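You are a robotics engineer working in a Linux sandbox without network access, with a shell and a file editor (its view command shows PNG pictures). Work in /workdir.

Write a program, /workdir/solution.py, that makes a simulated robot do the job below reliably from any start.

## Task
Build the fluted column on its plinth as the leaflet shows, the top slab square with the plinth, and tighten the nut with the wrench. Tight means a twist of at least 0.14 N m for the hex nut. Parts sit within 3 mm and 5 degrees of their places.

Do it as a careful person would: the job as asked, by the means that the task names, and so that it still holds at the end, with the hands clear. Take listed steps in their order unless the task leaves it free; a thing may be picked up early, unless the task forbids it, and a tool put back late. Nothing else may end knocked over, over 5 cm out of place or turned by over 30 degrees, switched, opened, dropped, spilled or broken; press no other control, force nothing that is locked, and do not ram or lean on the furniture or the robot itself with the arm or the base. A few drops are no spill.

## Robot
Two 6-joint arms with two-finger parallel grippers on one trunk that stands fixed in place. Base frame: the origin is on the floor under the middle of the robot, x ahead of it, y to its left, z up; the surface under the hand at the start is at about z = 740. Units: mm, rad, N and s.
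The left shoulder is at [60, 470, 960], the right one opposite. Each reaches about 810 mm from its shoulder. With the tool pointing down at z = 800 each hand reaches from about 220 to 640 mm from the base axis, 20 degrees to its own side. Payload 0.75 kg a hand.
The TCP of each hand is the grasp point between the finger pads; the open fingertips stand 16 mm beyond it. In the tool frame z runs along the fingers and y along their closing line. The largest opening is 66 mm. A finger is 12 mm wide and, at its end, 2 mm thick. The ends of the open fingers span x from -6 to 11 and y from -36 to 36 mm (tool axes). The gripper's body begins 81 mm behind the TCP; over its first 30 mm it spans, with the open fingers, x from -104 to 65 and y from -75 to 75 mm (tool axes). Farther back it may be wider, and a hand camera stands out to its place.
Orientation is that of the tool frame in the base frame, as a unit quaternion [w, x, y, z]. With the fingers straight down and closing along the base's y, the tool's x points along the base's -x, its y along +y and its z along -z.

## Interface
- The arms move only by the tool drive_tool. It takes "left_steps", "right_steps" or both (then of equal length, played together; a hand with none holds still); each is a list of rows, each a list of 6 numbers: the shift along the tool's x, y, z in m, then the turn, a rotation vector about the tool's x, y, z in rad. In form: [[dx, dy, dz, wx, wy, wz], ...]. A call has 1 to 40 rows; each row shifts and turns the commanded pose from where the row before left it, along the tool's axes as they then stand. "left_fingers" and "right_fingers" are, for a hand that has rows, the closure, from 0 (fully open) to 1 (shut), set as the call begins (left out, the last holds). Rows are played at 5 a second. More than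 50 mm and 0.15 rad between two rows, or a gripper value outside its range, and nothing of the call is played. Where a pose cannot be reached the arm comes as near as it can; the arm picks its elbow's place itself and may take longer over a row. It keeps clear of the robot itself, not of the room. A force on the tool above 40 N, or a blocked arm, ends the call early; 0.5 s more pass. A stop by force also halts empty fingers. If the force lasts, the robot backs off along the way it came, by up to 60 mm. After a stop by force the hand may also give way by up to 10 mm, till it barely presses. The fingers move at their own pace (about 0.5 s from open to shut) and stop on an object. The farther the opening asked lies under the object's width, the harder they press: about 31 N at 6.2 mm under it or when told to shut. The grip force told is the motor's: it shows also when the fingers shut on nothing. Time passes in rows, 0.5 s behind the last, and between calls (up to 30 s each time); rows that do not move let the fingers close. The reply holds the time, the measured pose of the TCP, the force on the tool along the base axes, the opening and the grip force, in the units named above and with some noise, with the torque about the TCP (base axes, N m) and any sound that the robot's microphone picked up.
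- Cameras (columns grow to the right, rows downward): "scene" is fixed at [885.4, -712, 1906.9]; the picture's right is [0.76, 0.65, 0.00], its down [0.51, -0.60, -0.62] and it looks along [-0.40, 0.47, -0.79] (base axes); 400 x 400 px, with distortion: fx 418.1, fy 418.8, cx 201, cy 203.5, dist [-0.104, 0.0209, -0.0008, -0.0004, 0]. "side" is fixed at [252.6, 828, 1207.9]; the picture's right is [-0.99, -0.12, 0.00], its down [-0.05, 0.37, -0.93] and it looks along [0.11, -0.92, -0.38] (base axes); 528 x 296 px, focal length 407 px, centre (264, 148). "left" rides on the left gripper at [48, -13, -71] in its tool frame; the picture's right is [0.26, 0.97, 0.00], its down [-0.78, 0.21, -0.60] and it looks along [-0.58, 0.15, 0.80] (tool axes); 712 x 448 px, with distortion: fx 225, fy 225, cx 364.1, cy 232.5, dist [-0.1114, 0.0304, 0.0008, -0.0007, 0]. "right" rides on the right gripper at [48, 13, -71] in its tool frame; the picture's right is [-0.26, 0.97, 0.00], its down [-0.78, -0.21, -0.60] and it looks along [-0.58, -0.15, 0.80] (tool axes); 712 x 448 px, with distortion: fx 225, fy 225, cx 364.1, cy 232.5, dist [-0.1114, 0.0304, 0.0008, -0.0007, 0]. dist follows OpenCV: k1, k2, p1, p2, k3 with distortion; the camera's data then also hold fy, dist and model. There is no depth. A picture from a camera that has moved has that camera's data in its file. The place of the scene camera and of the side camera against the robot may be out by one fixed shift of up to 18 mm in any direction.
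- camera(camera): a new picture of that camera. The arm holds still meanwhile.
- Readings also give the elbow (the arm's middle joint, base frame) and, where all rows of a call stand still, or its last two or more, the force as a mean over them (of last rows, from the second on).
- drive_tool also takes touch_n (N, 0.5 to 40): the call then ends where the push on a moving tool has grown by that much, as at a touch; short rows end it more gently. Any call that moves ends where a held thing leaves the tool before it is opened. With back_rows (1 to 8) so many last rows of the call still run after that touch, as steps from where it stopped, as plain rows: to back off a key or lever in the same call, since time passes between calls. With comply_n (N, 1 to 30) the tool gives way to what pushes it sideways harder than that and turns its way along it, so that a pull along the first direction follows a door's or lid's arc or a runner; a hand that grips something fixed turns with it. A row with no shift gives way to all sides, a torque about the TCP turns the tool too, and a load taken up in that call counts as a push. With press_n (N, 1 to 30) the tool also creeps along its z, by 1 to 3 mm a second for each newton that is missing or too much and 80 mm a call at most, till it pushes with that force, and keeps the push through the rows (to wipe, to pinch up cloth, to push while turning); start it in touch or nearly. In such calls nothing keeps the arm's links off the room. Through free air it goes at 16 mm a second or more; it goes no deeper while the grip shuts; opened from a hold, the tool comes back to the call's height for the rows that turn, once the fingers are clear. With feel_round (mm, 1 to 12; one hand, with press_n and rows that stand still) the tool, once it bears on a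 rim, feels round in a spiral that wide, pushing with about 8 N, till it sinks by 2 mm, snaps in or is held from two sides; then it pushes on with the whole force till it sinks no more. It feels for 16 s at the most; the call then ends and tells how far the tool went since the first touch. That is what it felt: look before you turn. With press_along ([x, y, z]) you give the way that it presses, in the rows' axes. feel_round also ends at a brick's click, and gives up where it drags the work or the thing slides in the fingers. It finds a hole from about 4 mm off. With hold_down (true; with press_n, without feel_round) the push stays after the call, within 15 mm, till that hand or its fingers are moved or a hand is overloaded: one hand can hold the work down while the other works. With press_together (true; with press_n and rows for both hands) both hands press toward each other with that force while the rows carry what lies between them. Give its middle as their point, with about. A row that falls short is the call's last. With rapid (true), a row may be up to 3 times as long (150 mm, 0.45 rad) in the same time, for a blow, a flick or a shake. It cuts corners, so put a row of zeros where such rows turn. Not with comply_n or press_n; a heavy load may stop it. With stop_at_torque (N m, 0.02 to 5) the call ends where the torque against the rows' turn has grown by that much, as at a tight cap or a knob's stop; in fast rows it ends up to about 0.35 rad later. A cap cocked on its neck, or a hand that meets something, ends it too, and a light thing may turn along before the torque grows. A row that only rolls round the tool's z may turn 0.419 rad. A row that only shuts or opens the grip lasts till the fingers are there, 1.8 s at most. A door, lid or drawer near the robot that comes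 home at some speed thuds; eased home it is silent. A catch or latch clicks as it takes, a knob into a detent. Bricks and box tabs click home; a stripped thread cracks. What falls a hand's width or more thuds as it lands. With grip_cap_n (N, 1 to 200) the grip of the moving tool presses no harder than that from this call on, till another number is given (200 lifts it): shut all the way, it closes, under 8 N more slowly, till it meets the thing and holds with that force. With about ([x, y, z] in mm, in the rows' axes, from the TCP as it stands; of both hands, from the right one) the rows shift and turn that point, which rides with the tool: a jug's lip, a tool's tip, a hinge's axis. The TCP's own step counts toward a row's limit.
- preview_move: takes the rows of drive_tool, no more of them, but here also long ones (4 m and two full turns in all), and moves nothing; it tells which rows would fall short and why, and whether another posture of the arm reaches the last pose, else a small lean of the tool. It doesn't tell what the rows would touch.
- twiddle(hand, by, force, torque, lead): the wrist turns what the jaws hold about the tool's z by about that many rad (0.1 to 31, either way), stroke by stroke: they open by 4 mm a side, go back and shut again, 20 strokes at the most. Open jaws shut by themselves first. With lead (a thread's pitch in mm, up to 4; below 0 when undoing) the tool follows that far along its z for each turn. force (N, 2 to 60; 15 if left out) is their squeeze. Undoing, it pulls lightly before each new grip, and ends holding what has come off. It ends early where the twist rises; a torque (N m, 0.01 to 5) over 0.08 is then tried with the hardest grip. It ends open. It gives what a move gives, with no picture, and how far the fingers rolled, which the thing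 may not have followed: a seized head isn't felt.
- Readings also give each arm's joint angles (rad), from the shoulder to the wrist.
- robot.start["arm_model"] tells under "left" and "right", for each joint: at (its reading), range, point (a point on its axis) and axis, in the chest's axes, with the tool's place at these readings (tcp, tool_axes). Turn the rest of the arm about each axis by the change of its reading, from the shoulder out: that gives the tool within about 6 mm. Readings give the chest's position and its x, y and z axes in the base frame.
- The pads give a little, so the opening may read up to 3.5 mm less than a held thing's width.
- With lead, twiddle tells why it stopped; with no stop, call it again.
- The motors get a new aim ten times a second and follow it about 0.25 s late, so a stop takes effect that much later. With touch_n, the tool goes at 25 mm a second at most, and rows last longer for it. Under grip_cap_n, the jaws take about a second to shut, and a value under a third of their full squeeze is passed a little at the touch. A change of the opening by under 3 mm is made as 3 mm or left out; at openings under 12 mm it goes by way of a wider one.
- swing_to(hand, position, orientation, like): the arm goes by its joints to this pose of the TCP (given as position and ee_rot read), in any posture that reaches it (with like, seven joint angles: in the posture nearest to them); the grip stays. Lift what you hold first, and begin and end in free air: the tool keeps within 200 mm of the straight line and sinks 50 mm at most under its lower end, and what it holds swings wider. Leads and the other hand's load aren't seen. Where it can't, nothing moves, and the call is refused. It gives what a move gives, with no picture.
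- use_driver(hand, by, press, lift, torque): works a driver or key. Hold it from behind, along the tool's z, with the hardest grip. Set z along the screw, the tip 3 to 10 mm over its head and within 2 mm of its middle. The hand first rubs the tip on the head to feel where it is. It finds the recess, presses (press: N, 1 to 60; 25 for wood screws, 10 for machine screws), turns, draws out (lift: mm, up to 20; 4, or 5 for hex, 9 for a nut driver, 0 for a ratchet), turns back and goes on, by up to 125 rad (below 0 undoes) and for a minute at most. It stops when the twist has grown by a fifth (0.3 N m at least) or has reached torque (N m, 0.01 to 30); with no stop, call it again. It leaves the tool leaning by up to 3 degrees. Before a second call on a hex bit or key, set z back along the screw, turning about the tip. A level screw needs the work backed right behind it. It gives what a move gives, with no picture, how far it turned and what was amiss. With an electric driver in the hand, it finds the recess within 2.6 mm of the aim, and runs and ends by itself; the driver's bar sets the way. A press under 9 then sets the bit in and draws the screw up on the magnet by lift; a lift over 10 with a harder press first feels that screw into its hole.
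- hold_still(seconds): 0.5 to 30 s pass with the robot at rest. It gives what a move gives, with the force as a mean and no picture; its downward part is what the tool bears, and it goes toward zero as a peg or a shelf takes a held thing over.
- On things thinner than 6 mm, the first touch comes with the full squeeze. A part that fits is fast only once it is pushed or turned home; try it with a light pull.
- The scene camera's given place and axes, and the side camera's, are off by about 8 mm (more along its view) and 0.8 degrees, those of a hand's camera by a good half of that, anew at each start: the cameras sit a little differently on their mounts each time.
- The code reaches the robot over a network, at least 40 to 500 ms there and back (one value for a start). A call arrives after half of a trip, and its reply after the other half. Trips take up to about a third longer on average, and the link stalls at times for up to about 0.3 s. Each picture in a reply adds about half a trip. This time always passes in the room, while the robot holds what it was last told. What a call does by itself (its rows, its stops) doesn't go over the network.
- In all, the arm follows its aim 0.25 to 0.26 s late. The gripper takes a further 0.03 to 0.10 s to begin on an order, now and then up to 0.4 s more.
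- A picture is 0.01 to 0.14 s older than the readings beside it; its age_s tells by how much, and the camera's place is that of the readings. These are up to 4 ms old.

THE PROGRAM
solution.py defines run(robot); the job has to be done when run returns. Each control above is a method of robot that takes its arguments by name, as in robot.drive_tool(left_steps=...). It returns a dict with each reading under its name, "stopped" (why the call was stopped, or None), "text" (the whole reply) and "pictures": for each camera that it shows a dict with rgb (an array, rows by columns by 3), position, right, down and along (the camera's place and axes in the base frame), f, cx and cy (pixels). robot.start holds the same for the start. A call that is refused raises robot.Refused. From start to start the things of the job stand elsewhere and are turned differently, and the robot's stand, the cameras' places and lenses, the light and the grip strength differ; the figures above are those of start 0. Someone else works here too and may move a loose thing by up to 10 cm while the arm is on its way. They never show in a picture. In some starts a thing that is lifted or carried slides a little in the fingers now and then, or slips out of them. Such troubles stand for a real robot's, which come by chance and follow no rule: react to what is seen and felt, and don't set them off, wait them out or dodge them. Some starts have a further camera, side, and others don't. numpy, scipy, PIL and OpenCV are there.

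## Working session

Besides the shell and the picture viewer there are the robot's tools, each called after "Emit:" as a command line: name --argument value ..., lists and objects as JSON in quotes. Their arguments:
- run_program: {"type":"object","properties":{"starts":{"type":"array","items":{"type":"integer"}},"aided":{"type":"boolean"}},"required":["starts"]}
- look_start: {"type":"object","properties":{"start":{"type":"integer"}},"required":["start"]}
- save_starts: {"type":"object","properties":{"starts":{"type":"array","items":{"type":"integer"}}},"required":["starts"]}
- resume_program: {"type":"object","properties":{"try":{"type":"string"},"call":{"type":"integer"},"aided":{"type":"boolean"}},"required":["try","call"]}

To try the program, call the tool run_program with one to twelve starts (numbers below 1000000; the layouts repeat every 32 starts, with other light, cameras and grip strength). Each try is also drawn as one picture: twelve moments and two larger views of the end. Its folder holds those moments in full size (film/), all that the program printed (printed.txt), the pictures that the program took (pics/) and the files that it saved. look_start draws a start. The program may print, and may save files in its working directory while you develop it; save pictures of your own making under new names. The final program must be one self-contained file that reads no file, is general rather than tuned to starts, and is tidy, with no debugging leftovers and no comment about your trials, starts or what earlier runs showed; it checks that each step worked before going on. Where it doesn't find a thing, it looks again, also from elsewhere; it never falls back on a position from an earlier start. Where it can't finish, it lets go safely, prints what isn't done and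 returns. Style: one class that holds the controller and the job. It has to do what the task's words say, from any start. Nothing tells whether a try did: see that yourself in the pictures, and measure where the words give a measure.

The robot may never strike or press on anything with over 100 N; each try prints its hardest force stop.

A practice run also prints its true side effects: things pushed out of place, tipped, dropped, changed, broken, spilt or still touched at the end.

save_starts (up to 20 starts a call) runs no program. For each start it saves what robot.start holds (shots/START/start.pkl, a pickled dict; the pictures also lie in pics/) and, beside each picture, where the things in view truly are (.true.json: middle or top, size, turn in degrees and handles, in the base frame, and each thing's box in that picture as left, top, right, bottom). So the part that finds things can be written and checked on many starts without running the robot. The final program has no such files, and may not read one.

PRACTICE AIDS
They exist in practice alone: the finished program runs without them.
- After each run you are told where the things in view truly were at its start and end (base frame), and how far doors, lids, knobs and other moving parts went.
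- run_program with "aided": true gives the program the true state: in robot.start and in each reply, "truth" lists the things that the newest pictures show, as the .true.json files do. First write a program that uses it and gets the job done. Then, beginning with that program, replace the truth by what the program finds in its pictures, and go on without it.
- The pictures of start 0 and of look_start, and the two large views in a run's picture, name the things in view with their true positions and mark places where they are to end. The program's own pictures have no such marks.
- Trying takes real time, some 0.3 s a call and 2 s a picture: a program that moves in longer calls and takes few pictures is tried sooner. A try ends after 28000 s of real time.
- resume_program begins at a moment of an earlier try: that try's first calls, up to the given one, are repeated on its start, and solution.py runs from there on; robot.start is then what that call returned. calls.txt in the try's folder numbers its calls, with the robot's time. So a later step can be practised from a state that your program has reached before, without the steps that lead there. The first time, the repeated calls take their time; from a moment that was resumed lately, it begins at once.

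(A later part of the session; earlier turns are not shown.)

```bash
cd /workdir && cat build.py wd.py devlog.py x14.py rep.py
```

```text
import glob,sys
def source(): return ''.join(open(f).read() for f in sorted(glob.glob('/workdir/src/[1-9]*.py')))
if __name__=='__main__':
    # build.py final | build.py devmain.py [limit]
    if sys.argv[1]=='final': s=source()
    else: s='WD_LIMIT=%s\n'%(sys.argv[2] if len(sys.argv)>2 else 1500)+"import os\nos.environ['OPENBLAS_NUM_THREADS']='1'\n"+open('wd.py').read()+source()+open('devlog.py').read()+open(sys.argv[1]).read()
    compile(s,'solution.py','exec');open('solution.py','w').write(s);print(len(s.splitlines()),'lines')
import threading as _th, os as _os, sys as _sys, time as _tm, faulthandler as _fh
def _watch(limit=WD_LIMIT):
    _tm.sleep(limit); print('WATCHDOG', flush=True); _fh.dump_traceback(_sys.__stderr__); _os._exit(3)
_th.Thread(target=_watch, daemon=True).start()

import pickle,time,traceback
np.set_printoptions(precision=2,suppress=True,linewidth=170)
class Counted:
    def __init__(s,robot,n=0): s._r=robot;s.n=n;s.start=robot.start;s.Refused=robot.Refused;s.truth=robot.start.get('truth');s.t=robot.start.get('t',0)
    def __getattr__(s,k):
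        f=getattr(s._r,k)
        def g(**a):
            s.n+=1;o=f(**a);s.t=o.get('t',s.t)
            if o.get('stopped') or any('out of reach' in k or 'fall short' in k for k in o): print('   !! call',s.n,k,o.get('stopped'),[k_+': '+str(o[k_])[:150] for k_ in o if 'reach' in k_ or 'short' in k_])
            for k_ in o:
                if 'sound' in k_ or 'heard' in k_: print('   ~~ call',s.n,k_,o[k_])
            if 'truth' in o: s.truth=o['truth']
            return o
        return g
def pack(views): return [{k:x for k,x in v.__dict__.items() if k not in('tones','clear')} for v in views]

import glob
KIND={'fluted stave':STAVE,'base ring':BASE_RING,'thin neck ring':NECK_RING,'flared ring':FLARED_RING,'square top slab':SLAB,'steel strap':STRAP,'hex nut':NUT,'spanner':SPANNER,'column plinth':PLINTH}
LEAF={0:(607,-260,-7),4:(740,-200,0),38:(700,-275,1),45:(660,-85,5),52:(620,-270,3),63:(700,-140,-3)}
def truth_pose(t):
    k=KIND[t['name']];T=shift(*t['centre'][:2],t['foot_top_z'][0])@rot_z(deg(t['yaw']))
    if k is PLINTH: T=T@rot_z(np.pi/2)
    if k is SPANNER: T=T@shift(76.5,2,1)@rot_z(deg(13.8))
    if k is STAVE and t['tilt']>45: T=shift(*t['centre'])@rot_z(deg(t['yaw']))@rot_y(-np.pi/2)@shift(z=-81)
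    return T
def fixtures_for(P,leaf=None):
    x,y,a=leaf or (P[0,3]+200,P[1,3]-220,0)
    return [Part(BOARD,P@shift(-155,30)),Part(RACK,P@shift(-30,240)),Part(LEAFLET,shift(x,y,P[2,3])@rot_z(deg(a))@shift(97))]
def bare_for(b):
    P=b.plinth.pose;b.bare=np.array([(x,y) for x in np.arange(230,760,45) for y in np.arange(-600,601,45)],float)
    d=b.bare-P[:2,3];b.bare_margin=np.min([d[:,0]+240,440-d[:,0],590-abs(d[:,1])],0)
def mkview_(d):
    v=View.__new__(View);v.__dict__.update(d);return v
def cached_init(b,robot):
    """calibration and parts from an earlier survey of the same start"""
    me=[t['centre'] for t in robot.start['truth']]
    for n in LEAF:
        D,truth,E=pickle.load(open(glob.glob(f'/workdir/runs/00[89]_start{n}/survey.pkl')[0],'rb'))
        if me[0] in [t['centre'] for t in truth] and me[1] in [t['centre'] for t in truth]: break
    else: raise RuntimeError('no survey')
    V=[mkview_(d) for d in D]
    for v in V: v.adopt(E)
    for hand in SIDE:
        q, rise = b.joints(hand), np.clip(1090 - b.tool(hand)[2, 3], 10, 150) / 520
        b.track(hand, list(np.linspace(q, q + np.array([0, -1.4, 0.9, 0, 0.2, 0]) * rise, 8)[1:]), learn=False)
    b.errors=E
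    for t in sorted(truth,key=lambda t:t['name']!='column plinth'):
        k=KIND[t['name']];T=truth_pose(t)
        if k is PLINTH: G=np.eye(4)
        if k is not PLINTH: T=G@T;T[2,3]-=0.7
        f=fit_pose(k.mesh,T,V,[4,4,1.5 if k is PLINTH else .5,.001,.001,.1],(6,3,2) if k is PLINTH else (3,2))
        p=Part(k,f.pose);b.parts.append(p)
        if k is PLINTH: G=f.pose@inv(T);b.plinth=p;p.fitted=p.pose;print('plinth',f.pose[:3,3],np.degrees(heading(f.pose)))
    b.G=G;b.fixtures=fixtures_for(b.plinth.pose,LEAF[n]);b.start_no=n;bare_for(b)
KINDS={k.name:k for k in [*KIND.values(),BOARD,RACK,LEAFLET]};KINDS['unseen']=UNSEEN;UNSEEN.name='unseen'
class _P(pickle.Pickler):
    def persistent_id(s,o): return o.name if isinstance(o,Record) and any(o is k for k in KINDS.values()) else None
class _U(pickle.Unpickler):
    def persistent_load(s,n): return KINDS[n]
    def find_class(s,m,n): return globals()[n] if n in('Part','View') else super().find_class(m,n)
def _mk(cls,d):
    o=cls.__new__(cls);o.__dict__.update(d);return o
def save(b,name=None,**extra):
    d={k:v for k,v in b.__dict__.items() if k not in('robot','reply','parts','held','plinth','views')}
    d['_parts']=[dict(p.__dict__) for p in b.parts];d['_held']={h:b.parts.index(p) if p else None for h,p in b.held.items()}
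    d['_reply']={k:v for k,v in b.reply.items() if k!='pictures'};d['_n']=b.robot.n;d['_extra']=extra
    _P(open(name or 'ck_%d.pkl'%b.robot.n,'wb')).dump(d)
def load(robot,path):
    d=_U(open(path,'rb')).load();r=Counted(robot,d.pop('_n')) if robot else None;b=ColumnBuilder.__new__(ColumnBuilder);b.robot=r
    b.parts=[_mk(Part,p) for p in d.pop('_parts')];b.held={h:None if i is None else b.parts[i] for h,i in d.pop('_held').items()}
    b.plinth=[p for p in b.parts if p.kind is PLINTH][0];b.reply=d.pop('_reply');b.extra=d.pop('_extra');b.__dict__.update(d);return b
def six(T): return pose_twist(T)*[1,1,1,57.3,57.3,57.3]
def spy(name,after=None,before=None):
    f=getattr(ColumnBuilder,name)
    def g(b,*a,**k):
        pre=before(b,*a,**k) if before else None
        o=f(b,*a,**k)
        if after:
            m=after(b,o,pre,*a,**k)
            if m is not None: print('%4d %5.0fs %-7s'%(b.robot.n,b.robot.t,name),m,flush=True)
        return o
    setattr(ColumnBuilder,name,g)
SHOTS=[]
def _shot(b,o,pre,*a,**k):
    SHOTS.append(dict(n=b.robot.n,view={k:x for k,x in o.__dict__.items() if k not in('tones','clear','rgb')},errors=b.errors,truth=b.robot.truth,
                      parts=[(p.kind.name,p.pose,p.in_hand,[h for h in SIDE if b.held[h] is p],p.fitted) for p in b.parts]))
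    pickle.dump(SHOTS,open('shots.pkl','wb'))
def true_near(b,part):
    c=apply(inv(b.G)@part.pose,part.kind.mesh.middle);L=[t for t in b.robot.truth or [] if KIND.get(t['name']) is part.kind]
    if not L: return ''
    t=min(L,key=lambda t:np.linalg.norm(t['centre']-c));return 'TRUE c%s yaw %s tilt %s'%(np.array(t['centre'])-c,t['yaw'],t['tilt'])
TRACK=[]
def _pl_before(b,hand,commands,rest=0,**k): return b.read_joints(hand),b.command[hand].copy(),b.robot.t
def _pl_after(b,o,pre,hand,commands,rest=0,**k):
    TRACK.append(dict(n=b.robot.n,hand=hand,q0=pre[0],c0=pre[1],t0=pre[2],t=b.robot.t,commands=np.array(commands),rest=rest,q=b.read_joints(hand),ok=o,opt=k,aim=b.__dict__.get('_aim'),held=b.held[hand] and b.held[hand].kind.name,F=b.reply[hand+'_contact_force'],M=b.reply[hand+'_wrist_torque'],w=b.width(hand)));b._aim=None
def _tr_before(b,hand,path,*a,**k): b._aim=path[-1]-b.errors[hand][:6]
def dump_track(): pickle.dump(TRACK,open('track.pkl','wb'))
def to_file():
    import builtins
    f=open('log.txt','w');globals()['print']=lambda *a,**k:builtins.print(*a,file=f,flush=True)
def spies():
    to_file()
    spy('picture',_shot);spy('play',_pl_after,_pl_before);spy('track',None,_tr_before)
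    spy('take',lambda b,o,pre,p,c,**k:'%s %s w%.1f lean %.0f cost %.1f width %.1f at %s'%(p.kind.name,c.hand,c.grasp.width,np.degrees(c.grasp.lean),c.cost,b.width(c.hand),p.pose[:3,3].round()))
    spy('check',lambda b,o,pre,p,*a,**k:'%s score %.2f n%d moved %s'%(p.kind.name,o.score,o.count,six(inv(pre)@o.pose).round(1)),lambda b,p,*a,**k:p.pose)
    spy('gauge',lambda b,o,pre,h,*a,**k:'score %.2f n%d doubt %s moved %s local %s'%(o.score,o.count,o.doubt[:3].round(1),six(inv(pre)@o.pose).round(1),(apply(b.local,b.tool(h)[:3,3])-b.tool(h)[:3,3]).round(1)),lambda b,h,*a,**k:b.held[h].in_hand)
    spy('guide',lambda b,o,pre,h,P,*a,**k:'z%.1f calls %d off %s F%s'%(P[-1][2,3]-b.plinth.pose[2,3],b.robot.n-pre,(-o*[1,1,1,57.3,57.3,57.3]).round(1),np.round(b.reply[h+'_contact_force'])),lambda b,*a,**k:b.robot.n)
    spy('spot_nut',lambda b,o,pre,p,v:'z%.2f behind %.0f %s'%(p.pose[2,3]-b.plinth.pose[2,3]-STRAP_TOP,np.degrees(o),tr(b,NUT)))
    spy('twist_felt',lambda b,o,pre,h:'%.2f turned %.0f off %s w%.1f'%(o,np.degrees(b.turned),six(inv(b.on_plinth(STRAP_TOP))@b.load_pose(h)).round(1),b.width(h)))
    spy('plan_strokes',lambda b,o,pre,p:'%s lean %.0f sweep %.0f cost %.1f'%(o.hand,np.degrees(o.grasp.lean),np.degrees(o.sweep),o.cost))
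    spy('let_go',lambda b,o,pre,h,P:'off %s %s'%((o*[1,1,1,57.3,57.3,57.3]).round(1),true_rel(b,pre)),lambda b,h,P:b.held[h])
def true_rel(b,part):
    c=apply(inv(b.G)@part.pose,part.kind.mesh.middle);L=[t for t in b.robot.truth or [] if KIND.get(t['name']) is part.kind]
    if not L: return ''
    t=min(L,key=lambda t:np.linalg.norm(t['centre']-c));P=apply(inv(b.G),b.plinth.pose[:3,3]);d=np.array(t['centre'])-P.round()
    return 'TRUE %s r%.1f az%.0f yaw %s tilt %s'%(d,np.hypot(*d[:2]),np.degrees(np.arctan2(d[1],d[0])),t['yaw'],t['tilt'])

def tr(b,kind):
    L=[t for t in b.robot.truth or [] if KIND.get(t['name']) is kind]
    if not L: return 'unseen'
    t=L[0];P=apply(inv(b.G),b.plinth.pose[:3,3]).round();return 'T%s y%s t%s'%(np.array(t['centre'])-P,t['yaw'],t['tilt'])
def fm(b,h,A):
    F=np.array(b.reply.get(h+'_mean force',b.reply[h+'_contact_force']),float);M=np.array(b.reply[h+'_wrist_torque'],float);r=(b.tool(h)[:3,3]-A[:3,3])/1000
    return 'F%s tz%.2f w%.1f g%.1f'%(F.round(0),(M+np.cross(r,F))[2],b.width(h),b.reply[h+'_finger_force'])

def run(robot):
    r=Counted(robot);b=ColumnBuilder(r);to_file();seen={}
    pic=b.picture
    def picture(h):
        v=pic(h)
        for t in r.truth or []: seen[t['name'],tuple(t['centre'])]=t
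        return v
    b.picture=picture
    try:
        V=b.calibrate();pickle.dump((pack(V),list(seen.values()),b.errors),open('survey.pkl','wb'));print('survey',r.n,r.t,time.process_time())
        b.survey=Survey(V);b.find_workplace();b.find_parts();b.survey.views=V=None;print('missing',[k.name for k in KIND.values() if b.missing(k)],time.process_time())
        T=[t for t in seen.values() if t['name']=='hex nut'][0]
        W=b.look_round(np.array(T['centre'],float),90,3,(40,70));print(len(W),r.n,r.t)
        pickle.dump((pack(W),list(seen.values()),b.errors),open('close.pkl','wb'))
    except Exception: print(traceback.format_exc())
    import resource;print('rss',resource.getrusage(resource.RUSAGE_SELF).ru_maxrss//1000,'cpu',time.process_time())
def rep(p,*pairs):
    s=open(p).read()
    for a,b in zip(pairs[::2],pairs[1::2]):
        assert s.count(a)==1,(p,a,s.count(a));s=s.replace(a,b)
    open(p,'w').write(s)
def cut(p,a,b,new):
    s=open(p).read();assert s.count(a)==1,(p,a,s.count(a));i=s.index(a);j=s.index(b,i) if b else len(s);open(p,'w').write(s[:i]+new+s[j:])
```

```bash
cd /workdir && cat src/10_geom.py src/15_hand.py
```

```text
"""Builds the fluted column and tightens its nut.  Units: mm, rad, N; poses are 4 x 4 matrices."""
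import functools
import itertools
from contextlib import suppress
from types import SimpleNamespace as Record

import cv2
import numpy as np
from scipy import ndimage
from scipy.optimize import linear_sum_assignment
from scipy.spatial.transform import Rotation

cv2.setNumThreads(1)
deg = np.radians
UP = np.array([0.0, 0.0, 1.0])
SIDE = {"left": 1, "right": -1}
OTHER = {"left": "right", "right": "left"}
TABLE = 740.0


# ---------------------------------------------------------------- poses

def unit(v):
    v = np.asarray(v, float)
    return v / (np.linalg.norm(v, axis=-1, keepdims=True) + 1e-12)


def wrap(angle, period=2 * np.pi):
    return (angle + period / 2) % period - period / 2


def shift(x=0.0, y=0.0, z=0.0):
    T = np.eye(4)
    T[:3, 3] = x, y, z
    return T


def turn(axis, angle):
    T = np.eye(4)
    i, j = (axis + 1) % 3, (axis + 2) % 3
    T[i, i] = T[j, j] = np.cos(angle)
    T[j, i] = np.sin(angle)
    T[i, j] = -T[j, i]
    return T


def rot_x(angle):
    return turn(0, angle)


def rot_y(angle):
    return turn(1, angle)


def rot_z(angle):
    return turn(2, angle)


def frame(origin, z, y):
    """The pose at origin with this z axis and a y axis as near to y as may be."""
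    T = shift(*origin)
    T[:3, 2] = unit(z)
    T[:3, 0] = unit(np.cross(y, z))
    T[:3, 1] = np.cross(T[:3, 2], T[:3, 0])
    return T


def inv(T):
    out = np.eye(4)
    out[:3, :3] = T[:3, :3].T
    out[:3, 3] = -T[:3, :3].T @ T[:3, 3]
    return out


def apply(T, points):
    return np.asarray(points) @ T[:3, :3].T + T[:3, 3]


def twist_pose(six):
    T = shift(*six[:3])
    T[:3, :3] = cv2.Rodrigues(np.array(six[3:], float))[0]
    return T


def pose_twist(T):
    return np.r_[T[:3, 3], Rotation.from_matrix(T[:3, :3]).as_rotvec()]


def between(A, B, share):
    return A @ twist_pose(pose_twist(inv(A) @ B) * share)


def gap(A, B):
    """Distance and angle between two poses."""
    six = pose_twist(inv(A) @ B)
    return np.linalg.norm(six[:3]), np.linalg.norm(six[3:])


def heading(T):
    return np.arctan2(T[1, 0], T[0, 0])


DOWN = rot_y(np.pi)


# ---------------------------------------------------------------- the arms

UPPER_ARM, ELBOW_OFFSET, FOREARM, HAND = 300.0, 59.55, 300.0, 199.7
JOINT_LOW = np.array([-3.054, -1.815, 0.035, -3.054, -1.833, -3.054])
JOINT_HIGH = np.array([3.054, 1.222, 3.107, 3.054, 2.199, 3.054])
JOINT_LEVERS = np.array([600.0, 550, 400, 220, 250, 110])
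MOST_FOLDED = 3.2
SHOULDER = {hand: np.array([60.0, 470.0 * s, 960.0]) for hand, s in SIDE.items()}
NOMINAL = {hand: shift(*SHOULDER[hand]) for hand in SIDE}
# How each shoulder truly stands, once the pictures have told.
STAND = dict(NOMINAL)
MOUNT = {hand: shift(48.1, -12.7 * s, -70.9) @ rot_z(deg(165.17) * s) @ rot_y(deg(36.63)) @ rot_z(-np.pi / 2)
         for hand, s in SIDE.items()}


def arm_frames(hand, q, stand=None):
    """The frames behind each of the six joints; the last is the tool's."""
    s = SIDE[hand]
    waist = (STAND[hand] if stand is None else stand) @ rot_z(-s * q[0])
    upper = waist @ rot_y(q[1])
    elbow = upper @ shift(ELBOW_OFFSET, 0, UPPER_ARM) @ rot_y(q[2])
    roll = elbow @ shift(z=FOREARM) @ rot_z(-s * q[3])
    wrist = roll @ rot_y(q[4])
    return waist, upper, elbow, roll, wrist, wrist @ rot_z(-s * q[5]) @ shift(z=HAND)


def forward(hand, q, stand=None):
    return arm_frames(hand, q, stand)[5]


def true_tool(hand, q, errors):
    """The tool's pose at these motor angles.  The errors: six of the joints, six of the camera's mount, six of the stand."""
    return forward(hand, q + errors[:6], NOMINAL[hand] @ twist_pose(errors[12:]))


def jacobian(hand, q):
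    """Shift of the TCP and turn of the tool (base axes) for each radian of each joint."""
    frames = np.array(arm_frames(hand, q))
    axes = frames[np.arange(6), :3, [2, 1, 1, 2, 1, 2]] * np.array([-SIDE[hand], 1, 1, -SIDE[hand], 1, -SIDE[hand]])[:, None]
    return np.vstack([np.cross(axes, frames[5, :3, 3] - frames[:, :3, 3]).T, axes.T])


def turns(axis, angles):
    R = np.zeros((len(angles), 3, 3))
    i, j = (axis + 1) % 3, (axis + 2) % 3
    R[:, axis, axis] = 1
    R[:, i, i] = R[:, j, j] = np.cos(angles)
    R[:, j, i] = np.sin(angles)
    R[:, i, j] = -R[:, j, i]
    return R


def inverse(hand, poses):
    """Joint angles (elbow up, wrist bent forward) for one tool pose or a stack of them; NaN where too far."""
    s, T = SIDE[hand], inv(STAND[hand]) @ np.reshape(poses, (-1, 4, 4))
    x, y, z = (T[:, :3, 3] - HAND * T[:, :3, 2]).T
    link, lean = np.hypot(ELBOW_OFFSET, UPPER_ARM), np.arctan2(ELBOW_OFFSET, UPPER_ARM)
    cosine = (x * x + y * y + z * z - link ** 2 - FOREARM ** 2) / (2 * link * FOREARM)
    bend = np.arccos(np.where(np.abs(cosine) <= 1, cosine, np.nan))
    q1, q3 = -s * np.arctan2(y, x), bend + lean
    q2 = np.arctan2(np.hypot(x, y), z) - np.arctan2(FOREARM * np.sin(bend), link + FOREARM * cosine) - lean
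    M = turns(1, -q2 - q3) @ turns(2, s * q1) @ T[:, :3, :3]
    Q = np.c_[q1, q2, q3, -s * np.arctan2(M[:, 1, 2], M[:, 0, 2]), np.arccos(np.clip(M[:, 2, 2], -1, 1)),
              -s * np.arctan2(M[:, 2, 1], -M[:, 2, 0])]
    return Q.reshape(np.shape(poses)[:-2] + (6,))


def ease(Q):
    """How far (rad) the arm is from its limits, from being stretched or folded up, and from a straight wrist."""
    spare = np.minimum(Q - JOINT_LOW, JOINT_HIGH - Q).min(-1) - 0.05
    posture = np.minimum(np.minimum(Q[..., 2] - 0.36, MOST_FOLDED - Q[..., 2] + Q[..., 1]), Q[..., 4] - 0.17)
    return np.nan_to_num(np.minimum(spare, posture), nan=-1.0)


def ease_along(Q):
    """The least ease along ways of joint angles (last but one axis); -1 where the wrist would have to jump."""
    jump = np.nan_to_num(np.abs(np.diff(Q, axis=-2))).max((-1, -2), initial=0)
    return np.where(jump > 0.9, -1.0, ease(Q).min(-1))


# ---------------------------------------------------------------- the hand cameras

class View:
    """A hand camera's picture, with both arms' motor angles and openings at that time."""

    def __init__(self, hand, picture, joints, widths, errors):
        self.hand, self.joints, self.widths = hand, joints, widths
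        self.rgb = np.ascontiguousarray(picture["rgb"][:, :, :3])
        self.focal = np.array([picture["f"], picture.get("fy", picture["f"])], float)
        self.centre = np.array([picture["cx"], picture["cy"]], float) - 0.5
        self.dist = np.array(picture.get("dist", np.zeros(5)), float)
        self.adopt(errors)

    def adopt(self, errors):
        """Works out where the tools and the camera were, and which pixels the own fingers leave clear."""
        self.tools = {hand: true_tool(hand, self.joints[hand], errors[hand]) for hand in SIDE}
        self.pose = self.camera_pose(errors[self.hand])
        self.eye = self.pose[:3, 3]
        covered = np.zeros(self.rgb.shape[:2], np.uint8)
        for side in (-1, 1):
            corners = np.array(finger_sections(self.widths[self.hand], side))
            points = apply(self.tools[self.hand], np.linspace(corners[:-1], corners[1:], 8).reshape(-1, 3))
            pixels = self.project(points[(points - self.eye) @ self.pose[:3, 2] > 2])
            cv2.fillConvexPoly(covered, cv2.convexHull(np.clip(pixels, -3000, 3000).astype(np.int32)), 1)
        rim = 9 if errors[self.hand].any() else 45
        self.clear = cv2.dilate(covered, np.ones((rim, rim), np.uint8)) == 0

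    def move(self, T):
        """Takes the camera and its hand to have stood elsewhere."""
        self.pose, self.tools[self.hand] = T @ self.pose, T @ self.tools[self.hand]
        self.eye = self.pose[:3, 3]

    def tones(self):
        """Brightness and two colour differences, on a scale on which light and shade count alike."""
        r, g, b = np.log(cv2.GaussianBlur(self.rgb.astype(np.float32), (0, 0), 0.6) + 25).transpose(2, 0, 1)
        return np.dstack([(r + g + b) / 3, 1.6 * (r - g), 0.8 * (g - b)])

    def camera_pose(self, errors):
        return true_tool(self.hand, self.joints[self.hand], errors) @ MOUNT[self.hand] @ twist_pose(errors[6:12])

    def project(self, points):
        """Pixels of points in the base frame; far outside the picture for what lies behind or beside it."""
        local = (points - self.eye) @ self.pose[:3, :3]
        depth = np.maximum(local[..., 2], 1e-3)
        x, y = local[..., 0] / depth, local[..., 1] / depth
        r2 = np.minimum(x * x + y * y, 6.0)
        k1, k2, p1, p2, k3 = self.dist
        radial = 1 + r2 * (k1 + r2 * (k2 + r2 * k3))
        x, y = np.clip(x, -20, 20), np.clip(y, -20, 20)
        return np.stack([x * radial + 2 * p1 * x * y + p2 * (r2 + 2 * x * x),
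                         y * radial + p1 * (r2 + 2 * y * y) + 2 * p2 * x * y], -1) * self.focal + self.centre

    def bearings(self, pixels):
        """Unit rays through pixels, in the camera's axes."""
        flat = (np.asarray(pixels, float).reshape(-1, 1, 2) - self.centre) / self.focal
        ideal = cv2.undistortPointsIter(flat, np.eye(3), self.dist, None, None, (3, 30, 1e-8))[:, 0]
        return unit(np.c_[ideal, np.ones(len(ideal))])

    def rays(self, pixels):
        return self.bearings(pixels) @ self.pose[:3, :3].T

    def shows(self, pixels, margin=0):
        """Which pixels lie in the picture and clear of the fingers."""
        height, width = self.clear.shape
        u, v = np.moveaxis(np.round(pixels).astype(int), -1, 0)
        inside = (u >= margin) & (u < width - margin) & (v >= margin) & (v < height - margin)
        return inside & self.clear[np.clip(v, 0, height - 1), np.clip(u, 0, width - 1)]


ERROR_PRIOR = np.r_[deg([0.7, 0.35, 0.35, 2.5, 2.0, 3.0]), 4.0, 4.0, 4.0, deg([0.45, 0.45, 0.45]), 5.0, 5.0, 1.0, deg([0.25, 0.25, 0.01])]


def match_features(views):
    """Pairs of rays (camera axes) on the same feature in two views: first view, second view, ray, ray."""
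    sift = cv2.SIFT_create(1300, contrastThreshold=0.015)
    features = []
    for view in views:
        points, codes = sift.detectAndCompute(cv2.cvtColor(view.rgb, cv2.COLOR_RGB2GRAY), view.clear.astype(np.uint8))
        if codes is None or len(codes) < 10:
            features.append(None)
            continue
        pixels = np.array([p.pt for p in points]) - 0.25
        features.append((view.bearings(pixels), np.sqrt(codes / codes.sum(1, keepdims=True))))
    pairs = []
    for (i, a), (j, b) in itertools.combinations(enumerate(features), 2):
        if a is None or b is None or views[i].pose[:3, 2] @ views[j].pose[:3, 2] < 0.2:
            continue
        likeness = a[1] @ b[1].T
        best = likeness.argmax(1)
        two = 1 - np.partition(likeness, -2, axis=1)[:, -2:]
        keep = np.nonzero((two[:, 1] < 0.6 * two[:, 0]) & (likeness.argmax(0)[best] == np.arange(len(best))))[0]
        pairs.append((np.full(len(keep), i), np.full(len(keep), j), a[0][keep], b[0][best[keep]]))
    return [np.concatenate(column) for column in zip(*pairs)]


def calibrate_arms(views):
    """Finds both arms' joint offsets and camera mounts, such that rays on the same feature meet."""
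    first, second, ray_a, ray_b = match_features(views)
    owner = np.array([list(SIDE).index(view.hand) for view in views])
    prior = np.tile(ERROR_PRIOR, 2)

    def misses(errors):
        poses = np.array([view.camera_pose(errors.reshape(2, -1)[k]) for view, k in zip(views, owner)])
        a = np.einsum("nij,nj->ni", poses[first, :3, :3], ray_a)
        b = np.einsum("nij,nj->ni", poses[second, :3, :3], ray_b)
        base = unit(poses[second, :3, 3] - poses[first, :3, 3])
        normal_a, normal_b = np.cross(base, a), np.cross(base, b)
        return 225 * (normal_a * b).sum(1) / np.sqrt((normal_a ** 2).sum(1) + (normal_b ** 2).sum(1) + 0.01)

    errors = np.zeros(len(prior))
    for step, scale in enumerate(np.r_[np.geomspace(12, 0.5, 14), [0.5] * 6]):
        miss = misses(errors)
        if step % 4 == 0:
            slope = np.array([(misses(errors + 1e-3 * row) - miss) / 1e-3 for row in np.diag(prior)]).T
        weight = 1 / (1 + (miss / scale) ** 2) ** 2 / scale ** 2 / 4
        normal = slope.T @ (slope * weight[:, None]) + np.eye(len(prior))
        errors -= prior * np.linalg.solve(normal, slope.T @ (weight * miss) + errors / prior)
    return dict(zip(SIDE, errors.reshape(2, -1))), int((np.abs(misses(errors)) < 0.7).sum())


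# ---------------------------------------------------------------- the gripper's shape

OPEN = 66.0
TIP = np.array([3.3, 0.0, 16.0])
TIP_HALF = 5.8
# Sections of a finger: z, least and greatest x, inner and outer y beyond half the opening.
FINGER = np.array([(-75, -24, 24, 7.5, 27), (-55, -27, 29, 7.5, 27), (-45, -24, 29, 6.3, 25), (-33, -20.5, 21, 5, 22),
                   (16, -2.5, 9.1, 0.2, 1.6)])


def finger_sections(width, side):
    sections = []
    for z, x0, x1, inner, outer in FINGER:
        y0, y1 = sorted((side * (width / 2 + inner), side * (width / 2 + outer)))
        sections.append([(x0, y0, z), (x1, y0, z), (x1, y1, z), (x0, y1, z)])
    return sections


def finger_balls():
    balls = []
    for z, count in (15, 3), (10, 3), (2, 3), (-7, 3), (-19, 3), (-35, 3), (-58, 3):
        x0, x1, inner, outer = (np.interp(z, FINGER[:, 0], column) for column in FINGER.T[1:])
        radius = (outer - inner) * 0.58
        balls += [(x, (inner + outer) / 2, z, radius) for x in np.linspace(x0 + 0.8 * radius, x1 - 0.8 * radius, count)]
    return np.array(balls)


FINGER_BALLS = finger_balls()
BODY_BALLS = np.array([(x, y, -93, 22) for x in (-11, 11) for y in (-60, -30, 0, 30, 60)]
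                      + [(0, y, -128, 38) for y in (-20, 20)] + [(0, 0, -165, 40), (50, -13, -78, 15),
                                                                 (-48, 0, -122, 30), (-82, 0, -118, 34)], float)


def hand_balls(hand, width):
    """Balls (x, y, z and radius, in tool axes) that cover the gripper at this opening."""
    finger = FINGER_BALLS + [0, width / 2, 0, 0]
    return np.vstack([finger, finger * [1, -1, 1, 1], BODY_BALLS * [1, SIDE[hand], 1, 1]])
```

```bash
cd /workdir && cat src/50_ctrl.py
```

```text
# ---------------------------------------------------------------- the controller and the job

class Trouble(Exception):
    """A step that did not work out."""


class Part:
    """A thing of the job: where it is, or how it sits in a hand; fitted is its place in the column, once it is there."""

    def __init__(self, kind, pose):
        self.kind, self.pose, self.in_hand, self.fitted = kind, pose, None, None


STILL, ROW_UNITS = [0.0] * 6, np.array([1000, 1000, 1000, 1, 1, 1])
LIFT, TAKE_PLAY, PUT_PLAY = 25.0, 6.5, 2.5
SEEN = 0.35
MOST_STEPS, MOST_SETBACKS = 45, 6
SPOTS = np.array([(x, y) for x in range(230, 760, 45) for y in range(-600, 601, 45)], float)
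AWKWARD, LIGHT_GRIP, NUT_CLEAR = 6.0, 5.0, 28.0
ROLL_STIFFNESS, ROLL_FRICTION = 10.4, 0.03
# The twist aimed at, and the least turn from finger-tight after which it is believed.
TIGHT, TIGHT_TURN = 0.21, deg(68)
# Tightening drags the top of the column round a little, so slab and strap are laid this far ahead.
DRAG = deg(2.0)
SMALLEST_STEP = deg([0.10, 0.06, 0.14, 0.3, 0.25, 0.3])
MOST_LAG = deg([0.3, 0.7, 0.7, 0.6, 0.6, 0.6])
LANDING_SPREAD = deg([0.06, 0.04, 0.08, 0.18, 0.15, 0.15])
# Poses of the left hand, mirrored for the right: x, y, z, the way it leans, how far, and its roll (degrees).
PARK = (300, 400, 1100, -15, 15, 0)
SURVEY = [(260, 570, 1050, -75, 35, 75), (460, 520, 1110, 120, 0, 135), (370, 440, 1070, 90, 15, -180),
          (520, 80, 1080, -90, 50, 0), (260, 160, 1080, -15, 55, 180), (250, 70, 1060, -15, 5, 15),
          (620, 220, 1070, -45, 30, 180), (580, 480, 1080, -60, 30, -135), (550, 480, 1080, -75, 65, 180),
          (390, 350, 1110, -30, 40, 180)]


def posture(hand, x, y, z, way, lean, roll):
    s = SIDE[hand]
    return inverse(hand, shift(x, y * s, z) @ rot_z(deg(way) * s) @ rot_y(-deg(lean)) @ rot_z(deg(roll) * s) @ DOWN)


def alike(kind, pose):
    return [pose @ rot_z(2 * np.pi * k / kind.turns) for k in range(kind.turns)]


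def twins(kind, pose):
    """The poses that look much like this one from above."""
    middle = shift(*kind.mesh.middle)
    flips = [np.eye(4)] + [rot_z(np.pi)] * (kind.turns == 1)
    if kind is STAVE and abs(pose[2, 2]) < 0.7:
        flips += [rot_x(np.pi), rot_y(np.pi)]
    return [pose @ middle @ flip @ inv(middle) for flip in flips]


def propped(kind, pose):
    """The twins of a level pose; for a stave also poses with one end up, in which its outline may lie elsewhere along it."""
    poses = twins(kind, pose)
    if kind is STAVE:
        poses += [twin @ shift(z=along) @ rot_y(0.18 * np.sign(-twin[2, 0])) for twin in poses for along in (-30, 0, 30)]
    return poses


def rows_along(start, poses):
    """Rows through these poses, and where they end.  The robot reads four decimals, so each row mends the last."""
    rows = []
    for T in poses:
        rows.append(np.round(pose_twist(inv(start) @ T) / ROW_UNITS, 4).tolist())
        start = start @ twist_pose(rows[-1] * ROW_UNITS)
    return rows, start


class ColumnBuilder:
    """Moves the two arms, looks through their cameras and builds the column."""

    def __init__(self, robot):
        self.robot = robot
        self.reply = robot.start
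        self.rng = np.random.default_rng(0)
        self.errors = {hand: np.zeros(len(ERROR_PRIOR)) for hand in SIDE}
        STAND.update(NOMINAL)
        self.command = {hand: self.read_joints(hand) for hand in SIDE}
        self.aim = {hand: forward(hand, self.command[hand]) for hand in SIDE}
        self.adrift = {hand: True for hand in SIDE}
        self.lag = {hand: np.zeros((2, 6)) for hand in SIDE}
        self.rising = {hand: np.zeros(6, bool) for hand in SIDE}
        self.held = {hand: None for hand in SIDE}
        self.trail = {hand: [] for hand in SIDE}
        self.setbacks, self.calibrated, self.in_doubt = 0, False, True
        self.parts, self.lost, self.fixtures, self.table = [], [], [Part(UNSEEN, np.eye(4))], TABLE
        self.survey = self.plinth = self.spanner_home = None
        self.local = np.eye(4)
        self.snug, self.turned, self.tight = False, 0.0, False

    # ------------------------------------------------------------ readings

    def read_joints(self, hand):
        """The motors' angles, from the joint readings and the finer reading of the tool's pose."""
        q = np.delete(np.array(self.reply[hand + "_joint angles"], float), 2)
        w, x, y, z = self.reply[hand + "_ee_rot"]
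        T = forward(hand, q, NOMINAL[hand])
        miss = np.r_[self.reply[hand + "_position"] - T[:3, 3],
                     (Rotation.from_quat([x, y, z, w]) * Rotation.from_matrix(T[:3, :3].T)).as_rotvec()]
        weight = np.array([10, 10, 10, 1500, 1500, 1500.0])
        J = jacobian(hand, q) * weight[:, None]
        return q + np.linalg.solve(J.T @ J + 1200.0 ** 2 * np.eye(6), J.T @ (miss * weight))

    def joints(self, hand):
        return self.read_joints(hand) + self.errors[hand][:6]

    def tool(self, hand):
        return forward(hand, self.joints(hand))

    def width(self, hand):
        return float(self.reply[hand + "_width"])

    # ------------------------------------------------------------ motion

    def rest_error(self, hand, q, rising):
        """Where a joint comes to rest against its command, after rising or falling to q."""
        forearm = np.sin(q[1] + q[2])
        lever = 0.42 * np.sin(q[1] + 0.196) + 0.3 * forearm
        down = deg([0.12, 4.83 * lever - 0.13, 0.86 * forearm, 0.27, 0.26, 0.14]) + self.lag[hand][0]
        up = deg([-0.2, 1.37 * lever - 0.48, 0.48 * forearm - 0.44, -0.21, -0.16, -0.22]) + self.lag[hand][1]
        return np.where(rising, up, down)

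    def play(self, hand, commands, rest=0, **options):
        """Plays commanded joint angles, in shorter rows where they lie far apart, then so many rows of rest."""
        poses = []
        for last, q in zip([self.command[hand], *commands], commands):
            length, angle = gap(forward(hand, last), forward(hand, q))
            count = int(max(length / 46, angle / 0.14, np.abs(q - last).max() / 0.3)) + 1
            poses += [forward(hand, step) for step in np.linspace(last, q, count + 1)[1:]]
        rows, self.aim[hand] = rows_along(self.aim[hand], poses)
        rows += [STILL] * rest
        for first in range(0, len(rows), 40):
            try:
                self.reply = self.robot.drive_tool(**{hand + "_steps": rows[first:first + 40]}, **options)
                hitch = self.reply["stopped"] or next((key for key in self.reply if "out of reach" in key), None)
            except self.robot.Refused as refusal:
                hitch = str(refusal)
            if hitch:
                self.command[hand], self.adrift[hand] = self.read_joints(hand), True
                raise Trouble(f"the {hand} arm was stopped: {hitch}")
        if len(commands):
            self.command[hand] = commands[-1]

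    def commands_for(self, hand, path):
        """Commands under which the joints, with their friction, pass through these true angles."""
        commands, last, command = [], self.joints(hand), self.command[hand]
        rising, moved = self.rising[hand].copy(), np.zeros(6, bool)
        for q in path:
            going = np.abs(q - last) > np.where(moved & (rising == (q > last)), 1e-9, SMALLEST_STEP / 2)
            rising, moved, last = np.where(going, q > last, rising), moved | going, np.where(going, q, last)
            command = np.where(going, q - self.errors[hand][:6] - self.rest_error(hand, q, rising), command)
            commands.append(np.clip(command, JOINT_LOW + 0.01, JOINT_HIGH - 0.01))
        return commands, rising, moved

    def track(self, hand, path, rest=0, learn=True, **options):
        """Moves through true joint angles, one a row, and learns how far the joints lag."""
        if self.adrift[hand]:
            self.anchor(hand)
        commands, rising, moved = self.commands_for(hand, path)
        self.rising[hand] = rising
        self.play(hand, commands, rest, **options)
        if learn:
            miss = np.clip(self.joints(hand) - path[-1], -deg(0.8), deg(0.8))
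            self.lag[hand][rising.astype(int), np.arange(6)] += 0.35 * miss * moved
            self.lag[hand] = np.clip(self.lag[hand], -MOST_LAG, MOST_LAG)

    def timed(self, hand, waypoints, room):
        """Joint angles a row apart along the waypoints: slow at each corner and where room is scarce."""
        path = []
        for a, b in zip(waypoints, waypoints[1:]):
            shares = np.linspace(0, 1, int(np.abs(b - a) @ JOINT_LEVERS / 8) + 3)
            Q = a + (b - a) * shares[:, None]
            points = body_points(hand, Q, room.balls)[0]
            stride = np.linalg.norm(np.diff(points, axis=0), axis=2).max(1)
            along = np.cumsum(stride) - stride / 2
            R = batch_frames(hand, Q)[2]
            angle = np.linalg.norm(np.diff(R, axis=0), axis=(1, 2)) / np.sqrt(2)
            speed = np.minimum(np.clip(room.clearance(Q)[1:] * 1.1, 12, 44), 5 + 3.2 * np.sqrt(np.minimum(along, stride.sum() - along)))
            clock = np.r_[0, np.cumsum(np.maximum(stride / speed, angle / 0.13) + 1e-6)]
            path += [a + (b - a) * share for share in np.interp(np.linspace(0, clock[-1], int(clock[-1]) + 2)[1:], clock, shares)]
        return path

    def standing(self, without=(), sunk=0.0):
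        """The solids of everything that stands or lies about, the table and its fixtures sunk by so much."""
        return (moved([TABLE_TOP], shift(z=self.table - sunk)) + [ROBOT_STAND]
                + [s for part in self.fixtures for s in moved(part.kind.solids, shift(z=-sunk) @ part.pose)]
                + [s for part in self.resting(without) for s in moved(part.kind.solids, part.pose)])

    def resting(self, without=()):
        return [part for part in self.parts if part not in without and part.in_hand is None]

    def room(self, hand):
        other, balls = OTHER[hand], hand_balls(hand, self.width(hand))
        solids = self.standing() + arm_solids(other, self.joints(other), self.width(other))
        load, other_load = self.held[hand], self.held[other]
        if load:
            balls = np.vstack([balls, np.c_[apply(load.in_hand, load.kind.balls[:, :3]), load.kind.balls[:, 3]]])
        if other_load:
            solids += moved(other_load.kind.solids, self.tool(other) @ other_load.in_hand)
        return Room(hand, balls, solids)

    def allowed(self, hand, path):
        """Whether the robot itself would follow these true joint angles."""
        picks = path[::-(-len(path) // 38)] + path[-1:]
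        rows = rows_along(self.aim[hand], [forward(hand, q) for q in self.commands_for(hand, picks)[0]])[0]
        return "every row is in reach" in self.robot.preview_move(**{hand + "_steps": rows})

    def travel(self, hand, goal, rest=2):
        """Goes to these true joint angles by a way that is clear of everything known."""
        if np.isnan(goal).any():
            raise Trouble(f"the {hand} arm cannot reach that far")
        for margin in 28, 36, 18, 10:
            if self.adrift[hand]:
                self.anchor(hand)
            room = self.room(hand)
            waypoints = room.path(self.joints(hand), goal, self.rng, margin)
            path = self.timed(hand, waypoints, room) if waypoints else None
            if path and self.allowed(hand, path):
                self.trail[hand] = []
                return self.track(hand, path, rest)
        raise Trouble(f"the {hand} arm found no way")

    def park(self, hand):
        if np.abs(self.joints(hand) - posture(hand, *PARK)).max() > 0.1:
            self.travel(hand, posture(hand, *PARK), rest=0)

    def slide(self, hand, *poses, speed=8.0, rest=0, **options):
        """Moves the tool straight from pose to pose, speed mm a row, and notes the way back."""
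        way = [self.tool(hand)]
        self.trail[hand] = self.trail[hand] + way + list(poses[:-1])
        for T in poses:
            length, angle = gap(way[-1], T)
            count = int(max(length / speed, angle / (0.012 * speed))) + 1
            shares = np.linspace(0, 1, count + 1)[1:]
            if count > 2:
                shares = np.r_[shares[:-1], 1 - 0.35 / count, 1]
            way += [between(way[-1], T, share) for share in shares]
        path = inverse(hand, np.array(way))
        if np.isnan(path).any() or np.abs(np.diff(path, axis=0)).max() > 1.5:
            raise Trouble(f"the {hand} arm cannot reach that far")
        self.track(hand, list(path[1:]), rest, **options)

    def withdraw(self, hand, *poses, speed=7.0, rest=0):
        """Leaves a narrow place through these poses, or else by the way that the tool came."""
        way_out = list(poses) or self.trail[hand][::-1]
        try:
            if way_out:
                self.slide(hand, *way_out, speed=speed, rest=rest)
        finally:
            self.trail[hand] = way_out[-1:]
        self.trail[hand] = []

    def swivel(self, hand, axis, tool, start, stop, sink=0.0, step=deg(6.5), rest=1, **options):
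        """Turns the tool, given in the axes of a pose, about that pose's z from one angle to another."""
        count = int(abs(stop - start) / step) + 1
        shares = np.r_[np.linspace(0, 1, count + 1)[1:-1], 1 - 0.35 / count, 1]
        path = inverse(hand, np.array([axis @ shift(z=-sink * s) @ rot_z(start + (stop - start) * s) @ tool for s in shares]))
        if np.isnan(path).any():
            raise Trouble(f"the {hand} arm cannot turn that far")
        self.track(hand, list(path), rest, learn=False, **options)

    def settle(self, hand, T, focus, allowed, tries=10, learn=True):
        """Nudges single joints until a frame on the tool is where tool pose T has it; returns what is still amiss.

        allowed: how far (mm, degrees) it may be off along and about its own axes."""
        weight = 1 / np.r_[allowed[:3], deg(allowed[3:])]
        for attempt in range(tries + 1):
            q = self.joints(hand)
            now = forward(hand, q) @ focus
            miss = pose_twist(inv(now) @ T @ focus)
            if np.linalg.norm(miss * weight) < 1.3 + 0.09 * attempt or attempt == tries:
                return miss
            J = jacobian(hand, q)
            J[:3] += np.cross(J[3:].T, now[:3, 3] - forward(hand, q)[:3, 3]).T
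            J, miss = np.vstack([now[:3, :3].T @ J[:3], now[:3, :3].T @ J[3:]]) * weight[:, None], miss * weight
            choices = []
            for chosen in map(np.array, itertools.product([False, True], repeat=6)):
                if chosen.any():
                    part = J[:, chosen]
                    step = np.zeros(6)
                    step[chosen] = np.linalg.solve(part.T @ part + 1000 * np.eye(chosen.sum()), part.T @ miss)
                    step = np.where(chosen, np.sign(step) * np.maximum(np.abs(step), SMALLEST_STEP), 0)
                    choices.append((((miss - J @ step) ** 2).sum() + ((J * LANDING_SPREAD * chosen) ** 2).sum(), step))
            self.track(hand, [q + min(choices, key=lambda choice: choice[0])[1]], 1, learn)

    def fingers(self, hand, width, rest=1, **options):
        """Opens or shuts the fingers to this width; 0 grips."""
        self.play(hand, [], rest, **{hand + "_fingers": float(np.clip(1 - width / OPEN, 0, 1))}, **options)

    def anchor(self, hand):
        """Swings to where the arm already is, which makes its command known exactly."""
        q = self.read_joints(hand)
        q = q - self.rest_error(hand, q, self.rising[hand]) / 2 - self.rest_error(hand, q, ~self.rising[hand]) / 2
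        T = forward(hand, q, NOMINAL[hand])
        x, y, z, w = Rotation.from_matrix(T[:3, :3]).as_quat()
        try:
            self.reply = self.robot.swing_to(hand=hand, position=T[:3, 3].tolist(), orientation=[w, x, y, z],
                                             like=np.insert(q, 2, 0.0).tolist())
        except self.robot.Refused:
            q = self.read_joints(hand)
        self.command[hand], self.aim[hand], self.adrift[hand] = q, forward(hand, q), False

    # ------------------------------------------------------------ looking

    def picture(self, hand):
        shot = self.robot.camera(camera=hand)["pictures"][hand]
        return View(hand, shot, {h: self.read_joints(h) for h in SIDE}, {h: self.width(h) for h in SIDE}, self.errors)

    def tour(self, scatter=0.0):
        """Pictures of the whole table from above, by each hand in turn; with scatter, from places a little off the usual ones."""
        views = []
        for hand in SIDE:
            self.park(OTHER[hand])
            for stop in SURVEY:
                q = posture(hand, *stop + scatter * self.rng.uniform(-1, 1, 6) * [30, 30, 10, 12, 5, 12])
                with suppress(Trouble):
                    self.travel(hand, q if ease(q) > 0 else posture(hand, *stop))
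                    views.append(self.picture(hand))
            self.park(hand)
        return views

    def calibrate(self):
        """Lifts the hands, tours the table and works out from the pictures where the arms and cameras truly are."""
        for hand in SIDE:
            q, rise = self.joints(hand), np.clip(1090 - self.tool(hand)[2, 3], 10, 150) / 520
            self.track(hand, list(np.linspace(q, q + np.array([0, -1.4, 0.9, 0, 0.2, 0]) * rise, 8)[1:]), learn=False)
        views = self.tour(scatter=min(self.setbacks, 1))
        errors, agreeing = calibrate_arms(views)
        if agreeing < 300:
            raise Trouble("the pictures do not tell how the arms stand")
        self.errors, self.calibrated = errors, True
        for hand in SIDE:
            STAND[hand], self.adrift[hand] = NOMINAL[hand] @ twist_pose(errors[hand][12:]), True
        for view in views:
            view.adopt(self.errors)
        return views

    def vantage(self, hand, point, distance, elevation=(20, 60), way=None, keep_off=(), unlike=()):
        """Joint angles from which this hand's camera sees the point well; None if there are none.

        way: the favoured direction from the point to the camera; unlike: eyes whose directions add little."""
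        count, s = 1500, SIDE[hand]
        axes = turns(2, self.rng.uniform(0, 2 * np.pi, count)) @ turns(1, deg(90 + self.rng.uniform(*elevation, count)))
        sight = axes[:, :, 2]
        eyes = point - sight * distance * self.rng.uniform(0.9, 1.6, (count, 1))
        poses = np.tile(np.eye(4), (count, 1, 1))
        poses[:, :3, :3] = (axes @ turns(2, self.rng.uniform(-np.pi, np.pi, count)) @ turns(1, deg(17.0) * np.ones(count))
                            @ turns(0, self.rng.uniform(-0.3, 0.3, count) + 0.08 * s))
        poses[:, :3, 3] = eyes - poses[:, :3, :3] @ MOUNT[hand][:3, 3]
        Q = inverse(hand, poses)
        spare = ease(Q)
        cost = (np.where(spare > 0.08, 0.1 / (np.abs(spare) + 0.01), np.inf) + 1.5 * np.linalg.norm(eyes - point, axis=1) / distance
                + np.nan_to_num(np.abs(Q - self.joints(hand))) @ JOINT_LEVERS / 1500)
        if way is not None:
            cost += 1.5 * (sight @ unit(way))
        for eye in unlike:
            cost += 3 * np.maximum(sight @ unit(point - eye), 0) ** 4
        best = np.argsort(cost)[:250]
        best = best[np.isfinite(cost[best])]
        if not len(best):
            return None
        room = self.room(hand)
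        room.solids += list(keep_off)
        lines = point - sight[best, None] * np.linspace(24, distance * 0.8, 16)[:, None]
        cost = (cost[best] + np.where(room.clearance(Q[best], 31) > 30, 0, np.inf)
                + 3 * (clearances(lines, 0.0, room.solids, 5).min(1) < 3))
        return Q[best[cost.argmin()]] if np.isfinite(cost.min()) else None

    def look_at(self, hand, point, distance, **wishes):
        """Takes this hand to a vantage and a picture from there; None if it finds none."""
        for attempt in range(3):
            q = self.vantage(hand, np.array(point, float), distance * 1.25 ** attempt, **wishes)
            if q is not None:
                with suppress(Trouble):
                    self.travel(hand, q)
                    return self.picture(hand)
        return None

    def look_round(self, point, distance, count, elevation):
        """So many pictures of a point from different sides, by the nearer hand as far as it can take them."""
        views = []
        for hand in sorted(SIDE, key=lambda hand: np.linalg.norm(SHOULDER[hand] - point)):
            for attempt in range(count - len(views)):
                self.park(OTHER[hand])
                views += filter(None, [self.look_at(hand, point, distance, elevation=elevation, unlike=[view.eye for view in views])])
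        return views

    def blockers(self, without=()):
        return [(part.kind.mesh, part.pose) for part in self.resting(without) + self.fixtures if part.kind is not UNSEEN]
```

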